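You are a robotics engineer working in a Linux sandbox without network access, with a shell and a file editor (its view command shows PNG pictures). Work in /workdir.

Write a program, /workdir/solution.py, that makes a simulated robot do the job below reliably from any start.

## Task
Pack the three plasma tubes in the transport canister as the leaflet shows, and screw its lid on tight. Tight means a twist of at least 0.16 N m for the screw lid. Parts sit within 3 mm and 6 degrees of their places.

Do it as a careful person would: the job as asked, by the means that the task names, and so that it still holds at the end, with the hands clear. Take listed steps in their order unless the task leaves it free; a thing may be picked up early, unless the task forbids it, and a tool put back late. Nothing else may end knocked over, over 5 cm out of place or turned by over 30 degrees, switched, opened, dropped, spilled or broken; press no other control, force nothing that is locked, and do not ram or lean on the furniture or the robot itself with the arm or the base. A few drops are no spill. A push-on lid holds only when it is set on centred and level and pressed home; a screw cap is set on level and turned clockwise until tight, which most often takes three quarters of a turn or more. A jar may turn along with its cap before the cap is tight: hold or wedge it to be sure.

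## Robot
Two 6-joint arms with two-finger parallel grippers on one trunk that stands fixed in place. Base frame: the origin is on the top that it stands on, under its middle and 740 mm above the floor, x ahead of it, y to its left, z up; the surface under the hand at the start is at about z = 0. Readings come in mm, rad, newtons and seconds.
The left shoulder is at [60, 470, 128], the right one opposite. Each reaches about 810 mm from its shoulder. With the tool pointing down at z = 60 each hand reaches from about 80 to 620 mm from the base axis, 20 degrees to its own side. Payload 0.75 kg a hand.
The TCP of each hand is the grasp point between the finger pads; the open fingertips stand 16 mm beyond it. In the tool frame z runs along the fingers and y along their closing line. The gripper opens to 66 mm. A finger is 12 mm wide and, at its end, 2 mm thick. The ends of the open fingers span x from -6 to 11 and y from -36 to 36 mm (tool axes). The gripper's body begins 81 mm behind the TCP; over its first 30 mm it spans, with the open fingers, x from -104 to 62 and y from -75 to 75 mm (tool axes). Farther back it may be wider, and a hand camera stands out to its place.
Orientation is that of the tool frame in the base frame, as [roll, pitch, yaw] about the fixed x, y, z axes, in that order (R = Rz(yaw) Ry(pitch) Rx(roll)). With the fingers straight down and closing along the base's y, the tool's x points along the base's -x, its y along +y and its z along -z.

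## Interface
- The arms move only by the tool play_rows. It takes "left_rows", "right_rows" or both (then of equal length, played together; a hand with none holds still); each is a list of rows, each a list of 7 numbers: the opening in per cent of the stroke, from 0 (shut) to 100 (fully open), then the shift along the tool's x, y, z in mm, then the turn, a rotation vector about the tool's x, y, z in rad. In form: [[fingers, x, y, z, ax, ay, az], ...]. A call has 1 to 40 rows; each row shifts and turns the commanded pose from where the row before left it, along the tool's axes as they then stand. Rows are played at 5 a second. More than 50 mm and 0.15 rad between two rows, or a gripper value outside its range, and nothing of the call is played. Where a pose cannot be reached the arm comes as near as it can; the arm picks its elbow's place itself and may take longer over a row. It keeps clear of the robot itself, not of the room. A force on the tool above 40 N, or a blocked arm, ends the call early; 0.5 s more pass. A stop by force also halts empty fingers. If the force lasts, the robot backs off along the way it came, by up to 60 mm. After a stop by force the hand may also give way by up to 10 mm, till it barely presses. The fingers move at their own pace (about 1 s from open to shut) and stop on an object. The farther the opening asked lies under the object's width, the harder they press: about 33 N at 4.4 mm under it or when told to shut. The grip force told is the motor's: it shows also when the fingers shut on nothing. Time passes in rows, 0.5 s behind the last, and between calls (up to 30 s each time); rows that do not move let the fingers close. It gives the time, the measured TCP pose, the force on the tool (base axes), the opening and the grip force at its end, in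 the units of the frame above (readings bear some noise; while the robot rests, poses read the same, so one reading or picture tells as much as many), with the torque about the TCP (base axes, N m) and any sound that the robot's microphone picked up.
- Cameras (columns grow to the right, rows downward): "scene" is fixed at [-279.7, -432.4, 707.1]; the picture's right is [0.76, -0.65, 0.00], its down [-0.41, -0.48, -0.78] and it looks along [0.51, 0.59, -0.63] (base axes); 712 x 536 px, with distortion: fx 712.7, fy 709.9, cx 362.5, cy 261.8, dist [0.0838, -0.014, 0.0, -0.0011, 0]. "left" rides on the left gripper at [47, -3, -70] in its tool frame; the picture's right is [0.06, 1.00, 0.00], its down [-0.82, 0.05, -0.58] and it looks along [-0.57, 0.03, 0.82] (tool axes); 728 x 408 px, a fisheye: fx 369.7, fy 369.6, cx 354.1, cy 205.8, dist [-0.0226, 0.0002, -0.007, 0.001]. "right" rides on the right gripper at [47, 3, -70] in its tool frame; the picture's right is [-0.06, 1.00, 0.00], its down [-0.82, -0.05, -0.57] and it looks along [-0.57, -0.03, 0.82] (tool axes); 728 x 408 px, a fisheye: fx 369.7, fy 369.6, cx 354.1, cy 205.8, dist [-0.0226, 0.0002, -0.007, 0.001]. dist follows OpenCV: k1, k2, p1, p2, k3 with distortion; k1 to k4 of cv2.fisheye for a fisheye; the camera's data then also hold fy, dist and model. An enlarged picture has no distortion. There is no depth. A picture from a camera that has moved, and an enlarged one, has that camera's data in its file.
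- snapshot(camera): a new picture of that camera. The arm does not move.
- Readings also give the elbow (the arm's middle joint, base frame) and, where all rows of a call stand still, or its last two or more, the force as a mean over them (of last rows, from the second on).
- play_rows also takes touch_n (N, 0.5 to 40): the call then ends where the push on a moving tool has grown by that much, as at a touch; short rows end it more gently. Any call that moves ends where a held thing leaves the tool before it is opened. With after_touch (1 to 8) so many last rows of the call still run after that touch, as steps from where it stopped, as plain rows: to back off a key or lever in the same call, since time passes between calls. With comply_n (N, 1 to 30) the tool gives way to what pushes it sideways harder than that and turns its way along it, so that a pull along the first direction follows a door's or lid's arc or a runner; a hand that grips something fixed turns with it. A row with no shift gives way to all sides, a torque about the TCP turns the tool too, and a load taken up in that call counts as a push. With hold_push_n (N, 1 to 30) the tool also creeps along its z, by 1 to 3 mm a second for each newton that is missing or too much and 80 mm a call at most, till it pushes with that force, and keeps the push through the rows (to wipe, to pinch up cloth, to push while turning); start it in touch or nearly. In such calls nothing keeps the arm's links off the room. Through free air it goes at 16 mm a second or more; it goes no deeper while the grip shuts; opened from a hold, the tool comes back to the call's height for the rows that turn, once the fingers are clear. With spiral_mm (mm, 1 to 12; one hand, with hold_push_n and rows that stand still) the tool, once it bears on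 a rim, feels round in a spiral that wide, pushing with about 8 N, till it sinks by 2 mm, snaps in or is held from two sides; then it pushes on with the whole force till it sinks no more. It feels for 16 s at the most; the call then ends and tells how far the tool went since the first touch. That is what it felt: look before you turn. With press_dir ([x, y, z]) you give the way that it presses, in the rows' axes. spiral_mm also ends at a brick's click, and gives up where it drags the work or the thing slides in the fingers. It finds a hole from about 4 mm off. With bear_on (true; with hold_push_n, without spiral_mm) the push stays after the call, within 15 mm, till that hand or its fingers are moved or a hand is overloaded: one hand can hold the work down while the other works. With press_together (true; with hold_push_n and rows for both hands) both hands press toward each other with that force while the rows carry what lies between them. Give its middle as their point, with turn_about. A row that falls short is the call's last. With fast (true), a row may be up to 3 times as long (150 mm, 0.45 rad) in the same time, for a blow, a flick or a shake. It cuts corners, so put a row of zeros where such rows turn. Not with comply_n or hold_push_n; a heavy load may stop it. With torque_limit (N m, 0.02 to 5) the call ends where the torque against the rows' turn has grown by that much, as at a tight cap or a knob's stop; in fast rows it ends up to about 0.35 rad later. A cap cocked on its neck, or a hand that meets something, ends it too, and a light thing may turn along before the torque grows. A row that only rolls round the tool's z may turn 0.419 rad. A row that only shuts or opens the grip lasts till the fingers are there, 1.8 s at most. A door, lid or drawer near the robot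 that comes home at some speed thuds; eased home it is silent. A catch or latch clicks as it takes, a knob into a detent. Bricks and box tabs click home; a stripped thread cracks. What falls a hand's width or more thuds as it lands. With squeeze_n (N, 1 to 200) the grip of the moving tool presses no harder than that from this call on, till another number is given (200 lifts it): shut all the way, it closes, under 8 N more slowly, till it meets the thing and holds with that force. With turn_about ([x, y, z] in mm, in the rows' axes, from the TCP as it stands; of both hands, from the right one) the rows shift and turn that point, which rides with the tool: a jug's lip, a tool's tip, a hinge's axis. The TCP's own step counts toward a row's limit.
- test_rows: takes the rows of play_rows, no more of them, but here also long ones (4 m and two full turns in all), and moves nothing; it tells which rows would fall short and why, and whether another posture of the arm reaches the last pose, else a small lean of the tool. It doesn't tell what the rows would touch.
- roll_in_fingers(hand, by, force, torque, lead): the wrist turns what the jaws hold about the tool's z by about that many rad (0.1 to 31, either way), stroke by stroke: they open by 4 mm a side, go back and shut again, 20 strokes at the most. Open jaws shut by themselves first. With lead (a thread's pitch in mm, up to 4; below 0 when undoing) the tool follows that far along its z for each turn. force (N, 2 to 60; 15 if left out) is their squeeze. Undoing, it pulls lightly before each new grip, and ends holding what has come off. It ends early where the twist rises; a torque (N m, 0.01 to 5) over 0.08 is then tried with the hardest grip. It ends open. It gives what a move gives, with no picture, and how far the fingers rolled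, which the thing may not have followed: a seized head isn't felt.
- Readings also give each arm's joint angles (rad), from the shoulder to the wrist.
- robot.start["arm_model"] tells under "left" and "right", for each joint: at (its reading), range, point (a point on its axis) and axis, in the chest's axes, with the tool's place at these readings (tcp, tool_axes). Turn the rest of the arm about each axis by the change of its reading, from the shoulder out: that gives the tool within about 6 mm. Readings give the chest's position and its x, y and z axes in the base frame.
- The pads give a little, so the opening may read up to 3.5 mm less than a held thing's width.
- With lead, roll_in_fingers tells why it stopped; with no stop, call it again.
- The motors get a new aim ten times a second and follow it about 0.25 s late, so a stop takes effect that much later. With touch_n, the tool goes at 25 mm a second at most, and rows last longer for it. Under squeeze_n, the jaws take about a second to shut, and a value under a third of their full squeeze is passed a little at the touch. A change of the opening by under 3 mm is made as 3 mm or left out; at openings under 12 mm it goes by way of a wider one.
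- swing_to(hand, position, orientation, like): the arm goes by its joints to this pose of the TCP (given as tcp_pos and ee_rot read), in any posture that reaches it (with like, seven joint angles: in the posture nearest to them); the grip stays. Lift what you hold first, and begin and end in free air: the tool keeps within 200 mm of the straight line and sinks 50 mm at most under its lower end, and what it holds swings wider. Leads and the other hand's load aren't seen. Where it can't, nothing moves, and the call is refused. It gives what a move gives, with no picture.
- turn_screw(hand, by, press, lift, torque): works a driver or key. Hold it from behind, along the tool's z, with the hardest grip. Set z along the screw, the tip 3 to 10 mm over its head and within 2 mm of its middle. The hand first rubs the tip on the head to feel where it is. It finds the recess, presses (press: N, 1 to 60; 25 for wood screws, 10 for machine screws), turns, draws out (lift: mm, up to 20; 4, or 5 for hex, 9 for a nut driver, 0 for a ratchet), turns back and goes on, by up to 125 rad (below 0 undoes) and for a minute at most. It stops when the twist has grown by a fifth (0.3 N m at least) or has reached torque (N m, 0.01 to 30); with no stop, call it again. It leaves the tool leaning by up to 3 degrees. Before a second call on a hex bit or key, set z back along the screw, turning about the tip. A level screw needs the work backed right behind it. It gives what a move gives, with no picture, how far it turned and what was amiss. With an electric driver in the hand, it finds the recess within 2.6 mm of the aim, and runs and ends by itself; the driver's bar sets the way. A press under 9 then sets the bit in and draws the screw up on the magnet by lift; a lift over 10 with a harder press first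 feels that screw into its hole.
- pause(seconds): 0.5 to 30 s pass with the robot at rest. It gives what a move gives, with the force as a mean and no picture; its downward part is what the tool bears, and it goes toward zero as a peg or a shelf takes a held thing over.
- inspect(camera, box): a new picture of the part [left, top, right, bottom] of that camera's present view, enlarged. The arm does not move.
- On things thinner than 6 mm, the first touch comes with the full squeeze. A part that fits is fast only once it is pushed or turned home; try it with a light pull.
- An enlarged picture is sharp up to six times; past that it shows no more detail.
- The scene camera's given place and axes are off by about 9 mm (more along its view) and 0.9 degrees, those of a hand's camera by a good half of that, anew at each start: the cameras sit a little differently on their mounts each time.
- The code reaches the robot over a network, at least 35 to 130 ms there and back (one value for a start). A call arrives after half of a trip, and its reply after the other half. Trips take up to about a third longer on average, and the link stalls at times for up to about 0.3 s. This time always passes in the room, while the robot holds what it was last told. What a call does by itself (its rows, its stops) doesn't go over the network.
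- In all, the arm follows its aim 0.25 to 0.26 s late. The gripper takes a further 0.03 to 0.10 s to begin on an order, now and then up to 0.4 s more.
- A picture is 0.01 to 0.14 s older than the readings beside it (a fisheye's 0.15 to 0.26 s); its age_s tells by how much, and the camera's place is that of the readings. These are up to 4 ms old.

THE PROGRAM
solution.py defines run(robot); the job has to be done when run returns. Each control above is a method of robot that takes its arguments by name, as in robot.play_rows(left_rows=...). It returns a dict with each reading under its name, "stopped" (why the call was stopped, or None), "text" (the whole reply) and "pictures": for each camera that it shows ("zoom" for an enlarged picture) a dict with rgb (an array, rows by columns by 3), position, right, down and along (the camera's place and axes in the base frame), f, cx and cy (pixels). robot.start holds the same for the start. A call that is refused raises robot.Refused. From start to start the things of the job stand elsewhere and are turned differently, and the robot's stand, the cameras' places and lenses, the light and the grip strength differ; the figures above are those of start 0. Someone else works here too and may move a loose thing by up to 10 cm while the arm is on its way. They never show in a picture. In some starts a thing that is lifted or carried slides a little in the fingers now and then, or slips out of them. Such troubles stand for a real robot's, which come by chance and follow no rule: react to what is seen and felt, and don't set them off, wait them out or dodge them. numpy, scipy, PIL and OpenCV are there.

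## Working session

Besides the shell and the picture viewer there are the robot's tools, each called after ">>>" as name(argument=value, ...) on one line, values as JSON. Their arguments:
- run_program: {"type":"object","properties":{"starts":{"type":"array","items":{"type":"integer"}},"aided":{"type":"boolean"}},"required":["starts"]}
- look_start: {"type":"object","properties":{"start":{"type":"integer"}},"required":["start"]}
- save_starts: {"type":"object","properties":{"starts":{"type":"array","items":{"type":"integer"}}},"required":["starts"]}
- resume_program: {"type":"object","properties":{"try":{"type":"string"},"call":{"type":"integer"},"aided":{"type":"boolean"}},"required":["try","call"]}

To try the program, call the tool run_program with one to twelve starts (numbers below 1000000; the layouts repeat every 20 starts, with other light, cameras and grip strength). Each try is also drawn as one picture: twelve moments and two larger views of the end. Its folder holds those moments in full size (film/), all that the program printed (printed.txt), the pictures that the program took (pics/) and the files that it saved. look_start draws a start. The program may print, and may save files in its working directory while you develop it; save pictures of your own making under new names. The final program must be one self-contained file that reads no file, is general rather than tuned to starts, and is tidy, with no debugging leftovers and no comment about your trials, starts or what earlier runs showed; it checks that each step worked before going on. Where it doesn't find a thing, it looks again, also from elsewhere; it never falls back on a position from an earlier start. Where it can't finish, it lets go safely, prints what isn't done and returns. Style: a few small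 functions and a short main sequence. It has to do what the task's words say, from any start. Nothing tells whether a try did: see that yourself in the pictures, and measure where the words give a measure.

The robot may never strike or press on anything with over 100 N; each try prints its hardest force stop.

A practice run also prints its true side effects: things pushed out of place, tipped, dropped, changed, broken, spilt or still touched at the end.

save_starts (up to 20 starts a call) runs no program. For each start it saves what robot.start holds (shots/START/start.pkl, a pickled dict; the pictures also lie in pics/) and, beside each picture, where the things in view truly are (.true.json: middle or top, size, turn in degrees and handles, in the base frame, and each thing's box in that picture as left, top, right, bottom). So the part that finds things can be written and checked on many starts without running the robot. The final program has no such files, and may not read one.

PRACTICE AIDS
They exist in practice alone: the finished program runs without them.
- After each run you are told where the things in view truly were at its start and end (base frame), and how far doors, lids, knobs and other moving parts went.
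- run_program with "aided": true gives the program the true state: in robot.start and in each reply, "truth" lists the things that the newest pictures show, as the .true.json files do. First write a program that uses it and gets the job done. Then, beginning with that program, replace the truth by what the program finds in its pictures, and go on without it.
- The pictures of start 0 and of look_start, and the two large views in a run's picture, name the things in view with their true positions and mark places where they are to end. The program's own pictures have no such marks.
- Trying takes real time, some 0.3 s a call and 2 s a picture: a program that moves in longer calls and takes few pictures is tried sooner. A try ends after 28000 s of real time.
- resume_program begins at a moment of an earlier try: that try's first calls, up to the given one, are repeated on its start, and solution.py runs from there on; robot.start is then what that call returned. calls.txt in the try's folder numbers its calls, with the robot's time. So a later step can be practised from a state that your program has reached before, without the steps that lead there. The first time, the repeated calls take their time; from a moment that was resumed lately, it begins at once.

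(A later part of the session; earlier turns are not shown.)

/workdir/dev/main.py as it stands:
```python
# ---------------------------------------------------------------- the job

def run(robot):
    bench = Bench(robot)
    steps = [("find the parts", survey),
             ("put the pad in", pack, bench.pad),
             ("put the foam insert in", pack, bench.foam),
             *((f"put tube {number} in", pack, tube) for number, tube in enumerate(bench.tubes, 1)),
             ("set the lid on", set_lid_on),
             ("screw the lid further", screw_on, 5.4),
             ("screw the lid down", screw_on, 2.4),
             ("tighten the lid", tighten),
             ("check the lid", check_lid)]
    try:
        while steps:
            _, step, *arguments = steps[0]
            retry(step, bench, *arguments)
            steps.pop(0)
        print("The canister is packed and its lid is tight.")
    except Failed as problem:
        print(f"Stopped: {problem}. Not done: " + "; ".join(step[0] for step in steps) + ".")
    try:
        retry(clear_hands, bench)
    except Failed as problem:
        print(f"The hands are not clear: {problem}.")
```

View /workdir/tmp/s.png

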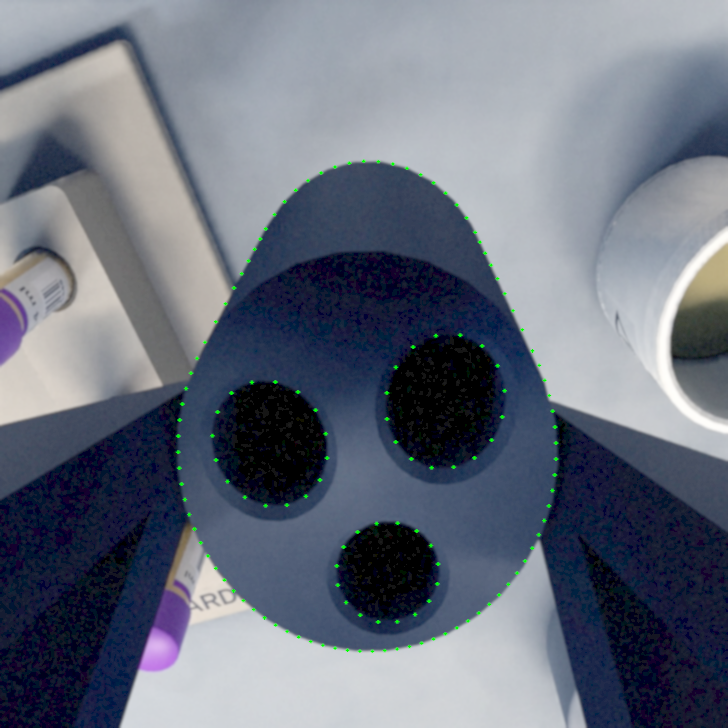

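```bash
cd /workdir/dev && wc -l p*.py main.py && cat p1_geometry.py p2_edges.py p3_parts.py
```

```text
  142 p1_geometry.py
  168 p2_edges.py
   73 p3_parts.py
   94 p4_find.py
  235 p5_arm.py
  242 p6_bench.py
  215 p7_handle.py
  290 p8_pack.py
   25 main.py
 1484 total
"""Pack pad, foam insert and three plasma tubes in the canister and screw its lid on.

Lengths are in mm, angles in rad. A pose is a 4 x 4 matrix in the base frame. Every part is
a cylinder whose outline is fitted to the edges in the pictures of the hand cameras.
"""
from collections import namedtuple
from functools import partial

import cv2
import numpy as np
from numpy.linalg import inv, norm
from scipy.optimize import least_squares
from scipy.spatial.transform import Rotation

X, Y, Z = np.eye(3)
DEG = np.pi / 180


class Failed(Exception):
    """A step could not be done."""


# ---------------------------------------------------------------- geometry

def unit(v):
    return v / np.maximum(norm(v, axis=-1, keepdims=True), 1e-12)


def angle(a, b):
    return np.arccos(np.clip(unit(a) @ unit(b), -1, 1))


def turn(vector):
    """Rotation matrix of a rotation vector."""
    return cv2.Rodrigues(np.array(vector, float))[0]


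def turn_of(matrix):
    return Rotation.from_matrix(matrix).as_rotvec()


def turn_onto(a, b):
    """The smallest rotation that takes direction a to direction b."""
    return turn(unit(np.cross(a, b + 1e-7 * np.array([1, 2, 3]))) * angle(a, b))


def pose(place=(0, 0, 0), axes=np.eye(3)):
    matrix = np.eye(4)
    matrix[:3, :3], matrix[:3, 3] = axes, place
    return matrix


def apply(frame, points):
    return np.asarray(points, float) @ frame[:3, :3].T + frame[:3, 3]


def shifted(frame, shift):
    return pose(frame[:3, 3] + shift, frame[:3, :3])


def spin(yaw):
    return pose(axes=turn(Z * yaw))


def downward(yaw, pitch=0.0):
    """Axes of a tool that points down; pitch swings its fingers toward its camera's side."""
    return turn(Z * yaw) @ np.diag([-1.0, 1, -1]) @ turn(Y * pitch)


def nudged(frame, x):
    """A pose shifted by x[:3] and turned by x[3:] degrees, in its own axes."""
    return frame @ pose(x[:3], turn(x[3:] * DEG))


def around(angles):
    """Directions in the x-y plane."""
    return np.stack([np.cos(angles), np.sin(angles), np.zeros_like(angles)], -1)


def grid(reach, step, heights=(0,)):
    """Shifts on a square grid, at some heights."""
    along = np.arange(-reach, reach + 0.1, step)
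    return np.stack(np.meshgrid(along, along, heights), -1).reshape(-1, 3)


def realigned(old, new):
    """A round part's new pose, with its old turn about its own axis."""
    return pose(new[:3, 3], turn_onto(old[:3, 2], new[:3, 2]) @ old[:3, :3])


# ---------------------------------------------------------------- arm model

SIDES = {"left": -1, "right": 1}
UPPER_ARM, FOREARM, HAND, ELBOW_BEND = 305.9, 300.0, 199.75, 0.196
JOINT_LOW = np.array([-3.0, -1.7, 0.52, -2.9, -1.7, -2.95])
JOINT_HIGH = np.array([3.0, 1.15, 2.95, 2.9, 2.1, 2.95])
STIFFNESS = np.array([43, 265, 227, 10, 37, 10.0])        # of the joints, in N m to a rad
STROKE = 66.0
TIP = 16.0                                 # the fingertips' place along the tool's z
PAD_X = 3.5                                # the middle of the finger pads along the tool's x
FLANGE = np.array([[0, 0, 1.0], [0, 1, 0], [-1, 0, 0]])


def shoulder(side):
    return np.array([60, -470 * side, 128.0])


def tool_pose(side, q):
    """Forward kinematics of the six joints."""
    waist = turn(Z * side * q[0])
    fore = waist @ turn(Y * (q[1] + q[2] - np.pi / 2))
    axes = fore @ turn(X * side * q[3]) @ turn(Y * q[4]) @ turn(X * side * q[5]) @ FLANGE
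    upper = waist @ turn(Y * (q[1] + ELBOW_BEND))
    return pose(shoulder(side) + UPPER_ARM * upper[:, 2] + FOREARM * fore[:, 0] + HAND * axes[:, 2], axes)


def joints_for(side, frame, bend=1):
    """Inverse kinematics, with the elbow up and the wrist bent down (1) or up (-1)."""
    wrist = frame[:3, 3] - HAND * frame[:3, 2] - shoulder(side)
    wrist *= min(1, 600 / norm(wrist))
    heading, out, span = np.arctan2(wrist[1], wrist[0]), np.hypot(*wrist[:2]), norm(wrist)
    cosine = (UPPER_ARM ** 2 + span ** 2 - FOREARM ** 2) / (2 * UPPER_ARM * span)
    lean = np.arctan2(out, wrist[2]) - np.arccos(np.clip(cosine, -1, 1))
    dip = np.arctan2(UPPER_ARM * np.cos(lean) - wrist[2], out - UPPER_ARM * np.sin(lean))
    m = (turn(Z * heading) @ turn(Y * dip)).T @ frame[:3, :3] @ FLANGE.T
    return np.array([side * heading, lean - ELBOW_BEND, dip + np.pi / 2 - lean + ELBOW_BEND,
                     side * np.arctan2(bend * m[1, 0], -bend * m[2, 0]), bend * np.arccos(np.clip(m[0, 0], -1, 1)),
                     side * np.arctan2(bend * m[0, 1], bend * m[0, 2])])


def slack(q):
    """How far the joints are from their limits, from a straight wrist, and the hand from the forearm."""
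    return min(*(q - JOINT_LOW), *(JOINT_HIGH - q), abs(q[4]) - 0.3, max(1.85 - q[4], 2.3 - abs(q[5])))


def camera_mount(side):
    """The hand camera's given pose in the tool frame."""
    along = unit(np.array([-0.574, -0.034 * side, 0.818]))
    down = unit(np.cross(along, [-0.0596 * side, 0.9982, 0]))
    return pose([47.2, 2.9 * side, -69.7 + 0.25 * side], np.c_[np.cross(down, along), down, along])


# ---------------------------------------------------------------- edge fitting

BRIGHT = np.array([1, 1, 1]) / 3          # tints: weights on the logarithms of red, green, blue
DARK = -BRIGHT
YELLOW = np.array([-1.2, 2.2, -1.0])
ORANGE = np.array([1.0, -0.6, -0.4])
PURPLE = np.array([0.6, -1.2, 0.6])
TAN = np.array([1.0, 0, -1.0])
ANY = np.zeros(3)                         # an edge between any two colours

Edges = namedtuple("Edges", "points normals tints")
Fit = namedtuple("Fit", "pose share visible")


class View:
    """An undistorted picture, the camera's pose, and the pixels that the hand hides."""

    def __init__(self, picture, camera):
        self.rgb = cv2.GaussianBlur(picture["rgb"].astype(np.float32), (0, 0), 1.0)
        self.f, self.middle = picture["f"], np.array([picture["cx"], picture["cy"]])
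        self.eye, self.axes = camera[:3, 3], camera[:3, :3]
        self.size = np.array(self.rgb.shape[1::-1])
        self.hidden = np.zeros(self.rgb.shape[:2], np.uint8)

    def project(self, points):
        p = (points - self.eye) @ self.axes
        return p[..., :2] / np.maximum(p[..., 2:], 1.0) * self.f + self.middle

    def ray(self, pixel):
        pixel = (np.asarray(pixel, float) - self.middle) / self.f
        return unit(np.concatenate([pixel, np.ones_like(pixel[..., :1])], -1) @ self.axes.T)

    def scale(self, point):
        """Pixels to the mm near a point."""
        return self.f / max((point - self.eye) @ self.axes[:, 2], 20.0)

    def hide(self, points, grow=4):
        ahead = points[(points - self.eye) @ self.axes[:, 2] > 10]
        if len(ahead):
            hull = cv2.convexHull(np.clip(self.project(ahead), -2e4, 2e4).astype(np.int32))
            cv2.fillConvexPoly(self.hidden, hull, 1)
            cv2.polylines(self.hidden, [hull], True, 1, 2 * grow)

    def shows(self, pixels):
        inside = np.all((pixels > 2) & (pixels < self.size - 3), -1)
        u, v = np.moveaxis(np.clip(pixels, 0, self.size - 1).astype(int), -1, 0)
        return inside & (self.hidden[v, u] == 0)

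    def colours(self, pixels):
        """Colours at an n x m array of pixels."""
        return cv2.remap(self.rgb, pixels.astype(np.float32), None, cv2.INTER_LINEAR,
                         borderMode=cv2.BORDER_REPLICATE)

    def tint_at(self, points, tint):
        """A tint's strength at an n x m array of points; not a number where they are hidden."""
        pixels = self.project(points)
        return np.where(self.shows(pixels), shades(self.colours(pixels)) @ tint, np.nan)


def shades(rgb):
    return np.log(rgb + 12)


def edges(eye, points, tangents, inward, tint):
    """Edge points with the outward normals of their planes of sight; the tint lies inward."""
    normals = unit(np.cross(points - eye, tangents))
    normals *= -np.sign(np.sum(normals * inward, -1, keepdims=True))
    return Edges(points, normals, np.tile(tint, (len(points), 1)))


def joined(*lists):
    return Edges(*map(np.vstack, zip(*lists)))


def only(model, keep):
    return Edges(*(values[keep] for values in model))


def line(eye, a, b, inward, tint, count):
    return edges(eye, np.linspace(a, b, count), b - a, inward, tint)


def circle(eye, centre, radius, tint, count):
    out = around(np.arange(count) * 2 * np.pi / count)
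    return edges(eye, centre + radius * out, np.cross(Z, out), -out, tint)


def near_side(eye, model):
    """Which points on a cylinder round the z axis have their wall turned toward the eye."""
    return np.sum((eye - model.points)[:, :2] * model.points[:, :2], 1) > 0


def surface(profile, count=72):
    """Points on the solid of revolution of a list of (radius, height)."""
    out = around(np.arange(count) * 2 * np.pi / count)
    return np.vstack([radius * out + height * Z for radius, height in profile])


def outline(eye, profile, tint, count):
    """Evenly spaced points on the silhouette of a convex solid of revolution."""
    points = surface(profile)
    middle = points.mean(0)
    seen = (points - eye) @ turn_onto(Z, middle - eye)
    flat = seen[:, :2] / np.maximum(seen[:, 2:], 1.0)
    hull = cv2.convexHull(flat.astype(np.float32), returnPoints=False)[:, 0]
    hull = np.r_[hull, hull[0]]
    along = np.r_[0, np.cumsum(norm(np.diff(flat[hull], axis=0), axis=1))] + 1e-9 * np.arange(len(hull))
    index = np.interp((np.arange(count) + 0.5) / count * along[-1], along, np.arange(len(hull)))
    first, second = points[hull[index.astype(int)]], points[hull[index.astype(int) + 1]]
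    samples = first + index[:, None] % 1 * (second - first)
    return edges(eye, samples, second - first, middle - samples, tint)


def falls(model, change):
    """How much each edge point's tint falls off, given changes of colour with the points last but one."""
    return np.where(model.tints.any(1), np.sum(change * model.tints, -1), np.abs(change).mean(-1))


def search(view, model, reach):
    """For each edge point, how far along its normal its tint falls off most, in pixels."""
    pixels, across = view.project(model.points), unit((model.normals @ view.axes)[:, :2])
    steps = np.arange(-np.ceil(reach) - 4, np.ceil(reach) + 4.1, 0.5)
    track = pixels[:, None] + across[:, None] * steps[:, None]
    rgb = view.colours(track)
    change, steps = shades(rgb[:, :-8]) - shades(rgb[:, 8:]), steps[4:-4]
    fall = falls(model, change.swapaxes(0, 1)).T * view.shows(track[:, 4:-4])
    best = np.argmax(fall * np.exp(-0.5 * (steps / reach) ** 2), 1)
    slope = norm(rgb[:, 2:-6] - rgb[:, 6:-2], axis=-1)
    weight = slope ** 4 * (np.abs(steps - steps[best, None]) <= 2) + 1e-9
    clear = fall[np.arange(len(best)), best] > 0.05
    return weight @ steps / weight.sum(1), across, clear & view.shows(pixels)


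def fit(view, model, guess, shift, tilt, spin=10.0):
    """Adjust a pose, known to so many mm and degrees, till the edges model(eye) lie on the picture's.

    Gives it with the share of the visible edge points that match and the share that is visible.
    """
    spread, x = np.array([shift, shift, shift, tilt, tilt, spin], float), np.zeros(6)
    scale = view.scale(guess[:3, 3])
    reach, close = np.clip(shift * scale, 3, 40), max(1.5, 0.4 * scale)
    for width in np.r_[np.geomspace(reach, close + 1, int(2 + 2 * np.log2(reach))), close + 1]:
        frame = nudged(guess, x)
        local = model(apply(inv(frame), view.eye))
        placed = Edges(apply(frame, local.points), local.normals @ frame[:3, :3].T, local.tints)
        miss, across, good = search(view, placed, width)
        pixels, step = view.project(placed.points), np.zeros(6)
        slopes = np.array([np.sum((view.project(apply(nudged(guess, x + dx), local.points)) - pixels) * across, 1)
                           for dx in 0.01 * np.eye(6)]).T / 0.01
        for tolerance in (width, width / 2, width / 3, width / 3):
            weight = good / (1 + ((miss - slopes @ step) / tolerance) ** 2) ** 2 / (1 + width / 3) ** 2
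            step = np.linalg.solve(slopes.T * weight @ slopes + np.diag(spread ** -2),
                                   slopes.T @ (weight * miss) - x / spread ** 2)
        x = x + step
    matched, visible = good / (1 + ((miss - slopes @ step) / close) ** 4), view.shows(pixels)
    return Fit(nudged(guess, x), matched.sum() / max(visible.sum(), 1), visible.mean())


def best_shift(view, model, guess, shifts, width=1.5):
    """The guess, shifted to where the model's tints fall off most within so many mm, and how much."""
    local = model(apply(inv(guess), view.eye))
    across = unit((local.normals @ guess[:3, :3].T @ view.axes)[:, :2]) * width * view.scale(guess[:3, 3])
    pixels = view.project(apply(guess, local.points) + shifts[:, None])
    change = shades(view.colours(pixels - across)) - shades(view.colours(pixels + across))
    scores = np.mean(np.tanh(3 * falls(local, change)) * view.shows(pixels), 1)
    return shifted(guess, shifts[np.argmax(scores)]), scores.max()


# ---------------------------------------------------------------- the parts

class Part(namedtuple("Part", "name radius half profile tint details depth squeeze")):
    """A round part. Its origin is its middle, and its z axis points to the end that belongs on top.

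    The profile is that of its tinted piece. It is gripped depth mm below its top with squeeze newtons.
    """

    def edges(self, eye):
        return joined(outline(eye, self.profile, self.tint, 90), *self.details(eye))

    def hull(self, frame):
        return apply(frame, surface([(self.radius, -self.half), (self.radius, self.half)], 24))

    def foot(self, frame):
        """The height of its lowest point."""
        return self.hull(frame)[:, 2].min()

    @property
    def size(self):
        return np.hypot(self.radius, self.half)

    @property
    def opening(self):
        return min(2 * self.radius + 14, STROKE)

    @property
    def patch(self):
        """The middle of its tinted piece, along its axis."""
        return (self.profile[0][1] + self.profile[-1][1]) / 2


def rounded(radius, top, bevel):
    return [(radius - bevel * (1 - np.cos(a)), top - bevel * (1 - np.sin(a))) for a in np.linspace(0, np.pi / 2, 4)]


def canister_details(eye):
    return [circle(eye, 30 * Z, 23.5, DARK, 70)]


def pad_details(eye):
    shoulder_line = circle(eye, 6.5 * np.sign(eye[2]) * Z, 22.45, ANY, 50)
    return [only(shoulder_line, near_side(eye, shoulder_line))]


def foam_details(eye):
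    return [circle(eye, (hole - 0.5 * Z) * [1, 1, np.sign(eye[2])], 6.75, DARK, 16) for hole in HOLES
            if abs(eye[2]) - 25 > 0.4 * norm(eye)]


def tube_details(eye, low):
    body = outline(eye, [(6.5, 23)] + [(r, -z) for r, z in rounded(6.5, 40.5, 6.5)], ANY, 90)
    return [only(body, (body.points[:, 2] > low) & (body.points[:, 2] < 14))]


def lid_details(eye):
    return [circle(eye, -28.5 * Z, 27.2, DARK, 40)] if eye[2] < -29.5 - 0.3 * norm(eye) else []


HOLES = 12 * around(np.arange(3) * 2 * np.pi / 3) + 25 * Z
CAP = [(7, 23.5), (7.8, 24.5)] + rounded(7.8, 40.5, 2)
CANISTER = Part("canister", 26.5, 31, [(26.5, -31), (26.5, 31)], ANY, canister_details, 20, 20)
PAD = Part("pad", 22.5, 8, [(21, -8), (22.45, -6.5), (22.45, 6.5), (21, 8)], YELLOW, pad_details, 9.5, 5)
FOAM = Part("foam insert", 22.5, 25, [(22.45, -25), (22.45, 25)], DARK, foam_details, 12, 2)
TUBE = Part("tube", 8, 40.5, CAP, PURPLE, partial(tube_details, low=-41), 14, 12)
RACKED_TUBE = TUBE._replace(details=partial(tube_details, low=-10))
LID = Part("lid", 30, 29.5, [(29.7, -29.5), (30, -29)] + rounded(30, 29.5, 3.5), ORANGE, lid_details, 24, 200)

# Heights of the middles of the packed parts, and of the lid when set on and when screwed down.
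PAD_HOME, FOAM_HOME, TUBE_HOME, LID_SET_ON, LID_HOME = 12.0, 45.0, 60.5, 86.0, 79.7
THREAD = 0.52                              # mm of travel to a rad
```

```bash
cd /workdir/dev && cat p4_find.py p5_arm.py
```

```text
# ---------------------------------------------------------------- finding parts in a picture

def leaning(tilt, count):
    """Axes that lean by so many degrees, all round."""
    return list(around(np.arange(count) * 2 * np.pi / count) * np.sin(tilt * DEG) + Z * np.cos(tilt * DEG))


# A way for a part to lie about: its possible axes, the height of its tinted piece, and how that looks from
# above: at a height (level), a tint is stronger on one circle (inner) than on another (outer).
Lie = namedtuple("Lie", "part axes height level tint inner outer")
STANDING = [Z] + leaning(11, 6) + leaning(22, 10)
LOOSE_CANISTER = Lie(CANISTER, [Z], 31, 62, BRIGHT, 25, 20.5)
LOOSE_PAD = Lie(PAD, STANDING + leaning(33, 12), 17, 20, YELLOW, 12, 33)
LOOSE_FOAM = Lie(FOAM, STANDING + leaning(90, 30)[:15], 27, 30, DARK, 15, 40)
LOOSE_LID = Lie(LID, STANDING + leaning(90, 30)[:15], 35, 35, ORANGE, 18, 52)
TUBE_IN_RACK = Lie(RACKED_TUBE, [Z], 82.5, 82.5, PURPLE, 3, 17)
FALLEN_TUBE = Lie(TUBE, leaning(90, 48), 12, 12, PURPLE, 3, 17)
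PAD_ON_RIM = LOOSE_PAD._replace(height=66, level=70)
FOAM_ON_RIM = LOOSE_FOAM._replace(axes=STANDING, height=84, level=87)
LID_ON_CANISTER = Lie(LID, [Z], 83, 83, ORANGE, 18, 52)
TABLE = np.moveaxis(np.mgrid[-70:370:2.0, -480:480:2.0, 0:1][..., 0], 0, -1)


def spots(view, lie):
    """Places where the picture looks as if a part lay there, the likeliest first."""
    score, places = 0, TABLE + lie.level * Z
    for out in around(np.arange(16) * np.pi / 8):
        inner, outer = (view.tint_at(places + radius * out, lie.tint) for radius in (lie.inner, lie.outer))
        score += np.nan_to_num(np.tanh(2 * (inner - outer))) / 16
    score = cv2.GaussianBlur(score, (0, 0), abs(lie.outer - lie.inner) / 10)
    peaks = (score > 0.25) & (score == cv2.dilate(score, np.ones((21, 21)))) & (places[..., 0] < 350)
    return (TABLE + lie.height * Z)[peaks][np.argsort(-score[peaks])]


def boards(view):
    """Where the table is covered by the tan boards."""
    tan = view.tint_at(TABLE + 10 * Z, TAN)
    covered = np.nan_to_num(tan - np.nanmedian(tan[20:150, 80:400])) > 0.15
    covered = cv2.morphologyEx(covered.astype(np.uint8), cv2.MORPH_OPEN, np.ones((7, 7), np.uint8))
    return cv2.dilate(covered, np.ones((5, 5), np.uint8)) > 0


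def spun(view, foam, filled=0):
    """The foam's pose, turned till its free holes lie on dark spots and the filled ones under purple ones."""
    ring = around(np.arange(8) * np.pi / 4)
    holes = (HOLES[filled:, None] + 4.5 * ring) * [1, 1, np.sign(apply(inv(foam), view.eye)[2])]
    caps = HOLES[:, None] + 6 * ring + (TUBE_HOME + TUBE.half - FOAM_HOME - FOAM.half) * Z

    def score(frame):
        dark = np.nan_to_num(view.tint_at(apply(frame, holes), DARK) + 5).mean()
        return dark + np.nansum(view.tint_at(apply(frame, caps), PURPLE)[:filled]) / 8
    return max((foam @ spin(a * DEG) for a in (range(-180, 180, 2) if filled else range(-60, 60, 2))), key=score)


def shows_mouth(view, lid):
    """Whether the lid's end toward the camera is darker inside than on its rim."""
    end = np.sign(apply(inv(lid), view.eye)[2]) * LID.half * Z
    rings = np.array([r * around(np.arange(40) * np.pi / 20) + end for r in (26, 28.5)])
    inside, rim = np.nan_to_num(view.tint_at(apply(lid, rings), DARK))
    return np.percentile(inside - rim, 70) > 0.4


def flipped(frame):
    return frame @ pose(axes=turn(X * np.pi))


def refine(view, part, guess, shift=3, tilt=5):
    """Fit a part's outline and then its details."""
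    if part is FOAM:
        bare = partial(outline, profile=part.profile, tint=part.tint, count=90)
        guess, shift, tilt = spun(view, fit(view, bare, guess, shift, tilt).pose), 2, 3
    return fit(view, part.edges, guess, shift, tilt)


def scan(view, lie, spot, reach):
    """The best fit of a part that lies within reach of a spot."""
    part = lie.part
    model = partial(outline, profile=part.profile, tint=part.tint, count=60) if part in (FOAM, LID) else part.edges
    guesses = [best_shift(view, model, pose(spot - axis * part.patch, turn_onto(Z, axis)), grid(reach, 2))
               for axis in lie.axes]
    guesses.sort(key=lambda guess: -guess[1])
    best = max((refine(view, part, guess, 4, 8) for guess, _ in guesses[:5]), key=lambda found: found.share)
    return right_way_up(view, part, best)


def right_way_up(view, part, found):
    """Tell the lid's open end from its top; of pad and foam, either end may be on top."""
    if part is LID and shows_mouth(view, found.pose) != (apply(inv(found.pose), view.eye)[2] < 0):
        return refine(view, part, flipped(found.pose))
    if part in (PAD, FOAM) and found.pose[2, 2] < 0:
        return found._replace(pose=flipped(found.pose))
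    return found


# ---------------------------------------------------------------- arms

def finger_corners(gap, side):
    """The tip's near, far and outer corner and a point on the inner and the outer edge."""
    corners = np.array([[9, -0.1, TIP], [-0.9, -0.1, TIP], [9.1, 1.45, TIP], [-10.3, 2.5, -10], [14, 13.8, -10]])
    return (corners + Y * gap / 2) * [1, side, 1]


def finger_edges(eye, gap):
    lists = []
    for side in (1, -1):
        near, far, outer, inner_edge, outer_edge = finger_corners(gap, side)
        lists += [line(eye, 0.85 * near + 0.15 * far, 0.9 * far + 0.1 * near, side * Y, DARK, 10),
                  line(eye, 0.95 * far + 0.05 * inner_edge, inner_edge, side * Y, DARK, 12),
                  line(eye, 0.95 * outer + 0.05 * outer_edge, outer_edge, -side * Y - X, DARK, 12)]
    return joined(*lists)


def finger_hull(gap, side):
    near, far, outer, inner_edge, outer_edge = finger_corners(gap, side)
    return np.array([near, far, outer, far + 2.6 * (inner_edge - far), outer + 2.4 * (outer_edge - outer)])


def loft(*sections):
    """Points that fill a body given by its sections: z, the least and most x, the least and most y."""
    slices = [row for a, b in zip(sections, sections[1:]) for row in np.linspace(a, b, abs(a[0] - b[0]) // 8 + 2)]
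    return np.array([[x, y, z] for z, x0, x1, y0, y1 in slices
                     for x in np.linspace(x0, x1, int(x1 - x0) // 10 + 2)
                     for y in np.linspace(y0, y1, int(y1 - y0) // 12 + 2)])


FINGER = loft((16, -1, 9, 0, 3), (-10, -10, 14, 2, 14), (-50, -28, 28, 0, 26), (-81, -28, 28, 0, 26))
BODY = np.vstack([loft((-81, -30, 30, -75, 75), (-100, -30, 30, -75, 75)),
                  loft((-95, -102, -30, -21, 21), (-116, -111, -30, -21, 21), (-134, -73, -70, -21, 21)),
                  loft((-66, 40, 56, -18, 18), (-82, 30, 68, -18, 18), (-100, 30, 60, -18, 18))])


def hand_points(gap):
    finger = FINGER + Y * gap / 2
    return np.vstack([finger, finger * [1, -1, 1], BODY])


def holding(part, pitch=0.0):
    """A part's pose in the tool frame: gripped from its top, or across its middle (a tube: its cap) at a pitch."""
    axes = downward(0, pitch).T
    if pitch == 0:
        return pose([PAD_X, 0, TIP - part.depth + part.half], axes)
    return pose(np.array([PAD_X, 0, TIP - 0.5 * part.radius]) - axes[:, 2] * part.patch, axes)


class Arm:
    """One arm with its load, and what has been learnt about its joint offsets, friction and camera."""

    def __init__(self, robot, name):
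        self.robot, self.name, self.side = robot, name, SIDES[name]
        self.offsets = np.zeros(6)
        self.mount = camera_mount(self.side)
        self.lead = 1e-3 * np.array([[-5.0, -28, -9, -3, -5, -4], [5, 0, 8, 3, 5, 4]])
        self.opening = STROKE
        self.load = self.held = None
        self.note(robot.start)
        self.aim = self.q.copy()

    def note(self, reply):
        axes = Rotation.from_euler("xyz", reply[self.name + "_ee_rot"]).as_matrix()
        self.bend = 1 if reply[self.name + "_joint angles"][5] > 0 else -1
        self.q = joints_for(self.side, pose(reply[self.name + "_tcp_pos"], axes), self.bend)
        self.gap = reply[self.name + "_finger_gap"]
        self.torque = reply[self.name + "_wrist_torque"][2]

    def call(self, control, **arguments):
        """Use a control of the robot and note its readings; gives the reason if it was stopped."""
        try:
            reply = control(**arguments)
        except self.robot.Refused as refusal:
            raise Failed(f"the {self.name} arm refused: {refusal}") from None
        self.note(reply)
        return reply["stopped"]

    def pose(self, q=None):
        return tool_pose(self.side, (self.q if q is None else q) + self.offsets)

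    def joints(self, frame, bend=None):
        return joints_for(self.side, frame, bend or self.bend) - self.offsets

    def heading(self, place):
        """The direction from the shoulder to a place."""
        return np.arctan2(*(place - shoulder(self.side))[1::-1])

    def load_pose(self):
        return self.pose() @ self.held

    # ---- moving

    def play(self, rows, **options):
        """Play rows, then rest. Fails if something stops them or the load is lost."""
        rows = [[100 * self.opening / STROKE, *map(float, row)] for row in [*rows, np.zeros(6)]]
        for first in range(0, len(rows), 40):
            stopped = self.call(self.robot.play_rows, **{self.name + "_rows": rows[first:first + 40]}, **options)
            if stopped:
                self.aim = self.q.copy()
                self.call(self.robot.pause, seconds=2)
            if self.load and self.gap < self.load.part.radius:
                lost, self.load = self.load, None
                raise Failed(f"the {lost.part.name} has left the fingers")
            if stopped:
                raise Failed(f"the {self.name} arm was stopped")

    def rows_to(self, aim):
        """Rows that take the commanded joints to these values."""
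        change = inv(tool_pose(self.side, self.aim)) @ tool_pose(self.side, aim)
        count = int(max(norm(change[:3, 3]) / 45, norm(turn_of(change[:3, :3])) / 0.135)) + 1
        frames = [tool_pose(self.side, q) for q in np.linspace(self.aim, aim, count + 1)]
        self.aim = aim
        steps = [inv(a) @ b for a, b in zip(frames, frames[1:])]
        return [[*step[:3, 3], *turn_of(step[:3, :3])] for step in steps]

    def drive(self, path, free=True):
        """Go through joint values, leading each joint's command by what its friction takes."""
        rows, last, way = [], self.q.copy(), np.zeros(6, int)
        for q in path:
            moving = np.abs(q - last) > 0.001
            way = np.where(moving, np.sign(q - last), way).astype(int)
            last = np.where(moving, q, last)
            rows += self.rows_to(np.where(moving, q + np.where(way > 0, self.lead[1], self.lead[0]), self.aim))
        self.play(rows)
        for joint in np.flatnonzero(way * free):
            end = int(way[joint] > 0)
            change = 0.6 * np.clip(self.aim[joint] - self.q[joint] - self.lead[end, joint], -0.03, 0.03)
            self.lead[end, joint] += change
            self.lead[1 - end, joint] += 0.5 * change * (joint != 1)

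    def sweep(self, goal):
        """Go straight to joint values. Rows cannot lead through a straight wrist, so that bit is swung."""
        start = self.q.copy()
        if start[4] * goal[4] < 0:
            near, far = (start + (goal - start) * np.clip((bent - start[4]) / (goal[4] - start[4]), 0, 1)
                         for bent in (0.3 * self.bend, -0.3 * self.bend))
            self.sweep(near)
            frame = tool_pose(self.side, far)
            self.call(self.robot.swing_to, hand=self.name, position=frame[:3, 3].tolist(),
                      orientation=Rotation.from_matrix(frame[:3, :3]).as_euler("xyz").tolist(),
                      like=np.insert(far, 2, 0).tolist())
            start = self.aim = far
        self.drive(np.linspace(start, goal, int(np.abs((goal - start) * [2, 2, 2, 1, 1, 1]).max() / 0.12) + 2)[1:])

    def move(self, goal, step=25.0, free=True):
        """Go to a pose in a straight line. It is not free if the hand may touch something."""
        start = self.pose()
        swing, shift = turn_of(start[:3, :3].T @ goal[:3, :3]), goal[:3, 3] - start[:3, 3]
        count = int(max(norm(shift) / step, norm(swing) / 0.1)) + 1
        self.drive([self.joints(pose(start[:3, 3] + t * shift, start[:3, :3] @ turn(t * swing)))
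                    for t in np.arange(1, count + 1) / count], free)

    def settle(self, goal, tolerance=0.7):
        """Move to a pose and correct what the soft joints leave."""
        for _ in range(4):
            self.move(goal)
            if norm((self.pose() - goal)[:3, 3] * [1, 1, 0.6]) < tolerance:
                break

    def press(self, frames, force):
        """Go through poses while pushing down: the soft joints are aimed beyond them by what gives the force."""
        levers = np.array([(self.pose(self.q + dq) - self.pose())[2, 3] for dq in 1e-5 * np.eye(6)]) / 1e-2
        extra, lead = -force * levers / STIFFNESS, self.lead.mean(0)
        if force:
            lead[1:3] = np.where(extra > 0, self.lead[1], self.lead[0])[1:3]
        self.play([row for frame in frames for row in self.rows_to(self.joints(frame) + lead + extra)])

    def relax(self):
        self.press([self.pose()], 0)

    def roll_to(self, joint):
        """Roll the wrist alone, and wait for it."""
        self.play(self.rows_to(np.r_[self.aim[:5], joint]) + [np.zeros(6)] * 3)

    def grip(self, squeeze):
        self.opening = 0.0
        self.play([], squeeze_n=squeeze)

    def open(self, opening=STROKE):
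        self.load, self.opening = None, opening
        if abs(self.gap - opening) > 2:
            self.play([])

    # ---- looking

    def picture(self, centre, radius):
        """An enlarged picture of a ball given in the tool frame."""
        lens = self.robot.start["pictures"][self.name]
        p = apply(inv(self.mount), centre)
        u, v = np.array([lens["cx"], lens["cy"]]) + lens["f"] * angle(p, Z) * unit(p[:2])
        half = max(lens["f"] * np.arctan(radius / norm(p)), 55)
        height, width = lens["rgb"].shape[:2]
        u, v = np.clip(u, 0, width), np.clip(v, 0, height)
        tall = max(min(0.6 * half, v, height - v), 16)
        box = [max(u - half, 0), max(v - tall, 0), min(u + half, width), min(v + tall, height)]
        return self.robot.inspect(camera=self.name, box=[int(b) for b in box])["pictures"]["zoom"]

    def look(self, centre, radius):
        """A view of a ball given in the base frame."""
        picture = self.picture(apply(inv(self.pose()), centre), radius)
        view = View(picture, self.pose() @ self.mount)
        for side in (1, -1):
            view.hide(apply(self.pose(), finger_hull(self.gap, side)))
        return view

    def find_mount(self):
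        """Find where the camera sits from where it sees the open fingers."""
        given = camera_mount(self.side)
        view = View(self.picture(np.array([0, 0, 12.0]), 52), given)
        model = partial(finger_edges, gap=self.gap)
        shifts = np.mgrid[-11:11.1, -11:11.1, -18:18.1:2].reshape(3, -1).T @ view.axes.T
        found = fit(view, model, best_shift(view, model, pose(), shifts, 0.8)[0], 2, 0.1, 0.3)
        if found.share < 0.7:
            raise Failed(f"the {self.name} camera does not see its fingers")
        self.mount = inv(found.pose) @ given

    def calibrate(self, sightings):
        """Find the joint offsets that make sightings (joints, canister in the tool frame) agree; gives its pose."""
        def unknowns(x):
            return x[:6] * DEG, nudged(pose(Z * TIP), np.r_[0, 0, 0, x[9:]]) @ pose(-Z * TIP)

        def misfit(x):
            offsets, twist = unknowns(x)
            seen = np.array([tool_pose(self.side, q + offsets) @ twist @ held for q, held in sightings])
            return np.r_[x[:6] / [1, 0.7, 0.7, 3, 2.5, 1.5], (x[8] - CANISTER.half) / 1.5, x[9:] / 0.4,
                         (seen[:, :3, 3] - x[6:9]).ravel() / 0.4, seen[:, :2, 2].ravel() / (0.2 * DEG)]
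        best = least_squares(misfit, np.zeros(12))
        if np.abs(best.fun[10:]).max() > 6:
            raise Failed("the views of the canister do not agree")
        self.offsets, twist = unknowns(best.x)
        return pose(best.x[6:9]), twist
```

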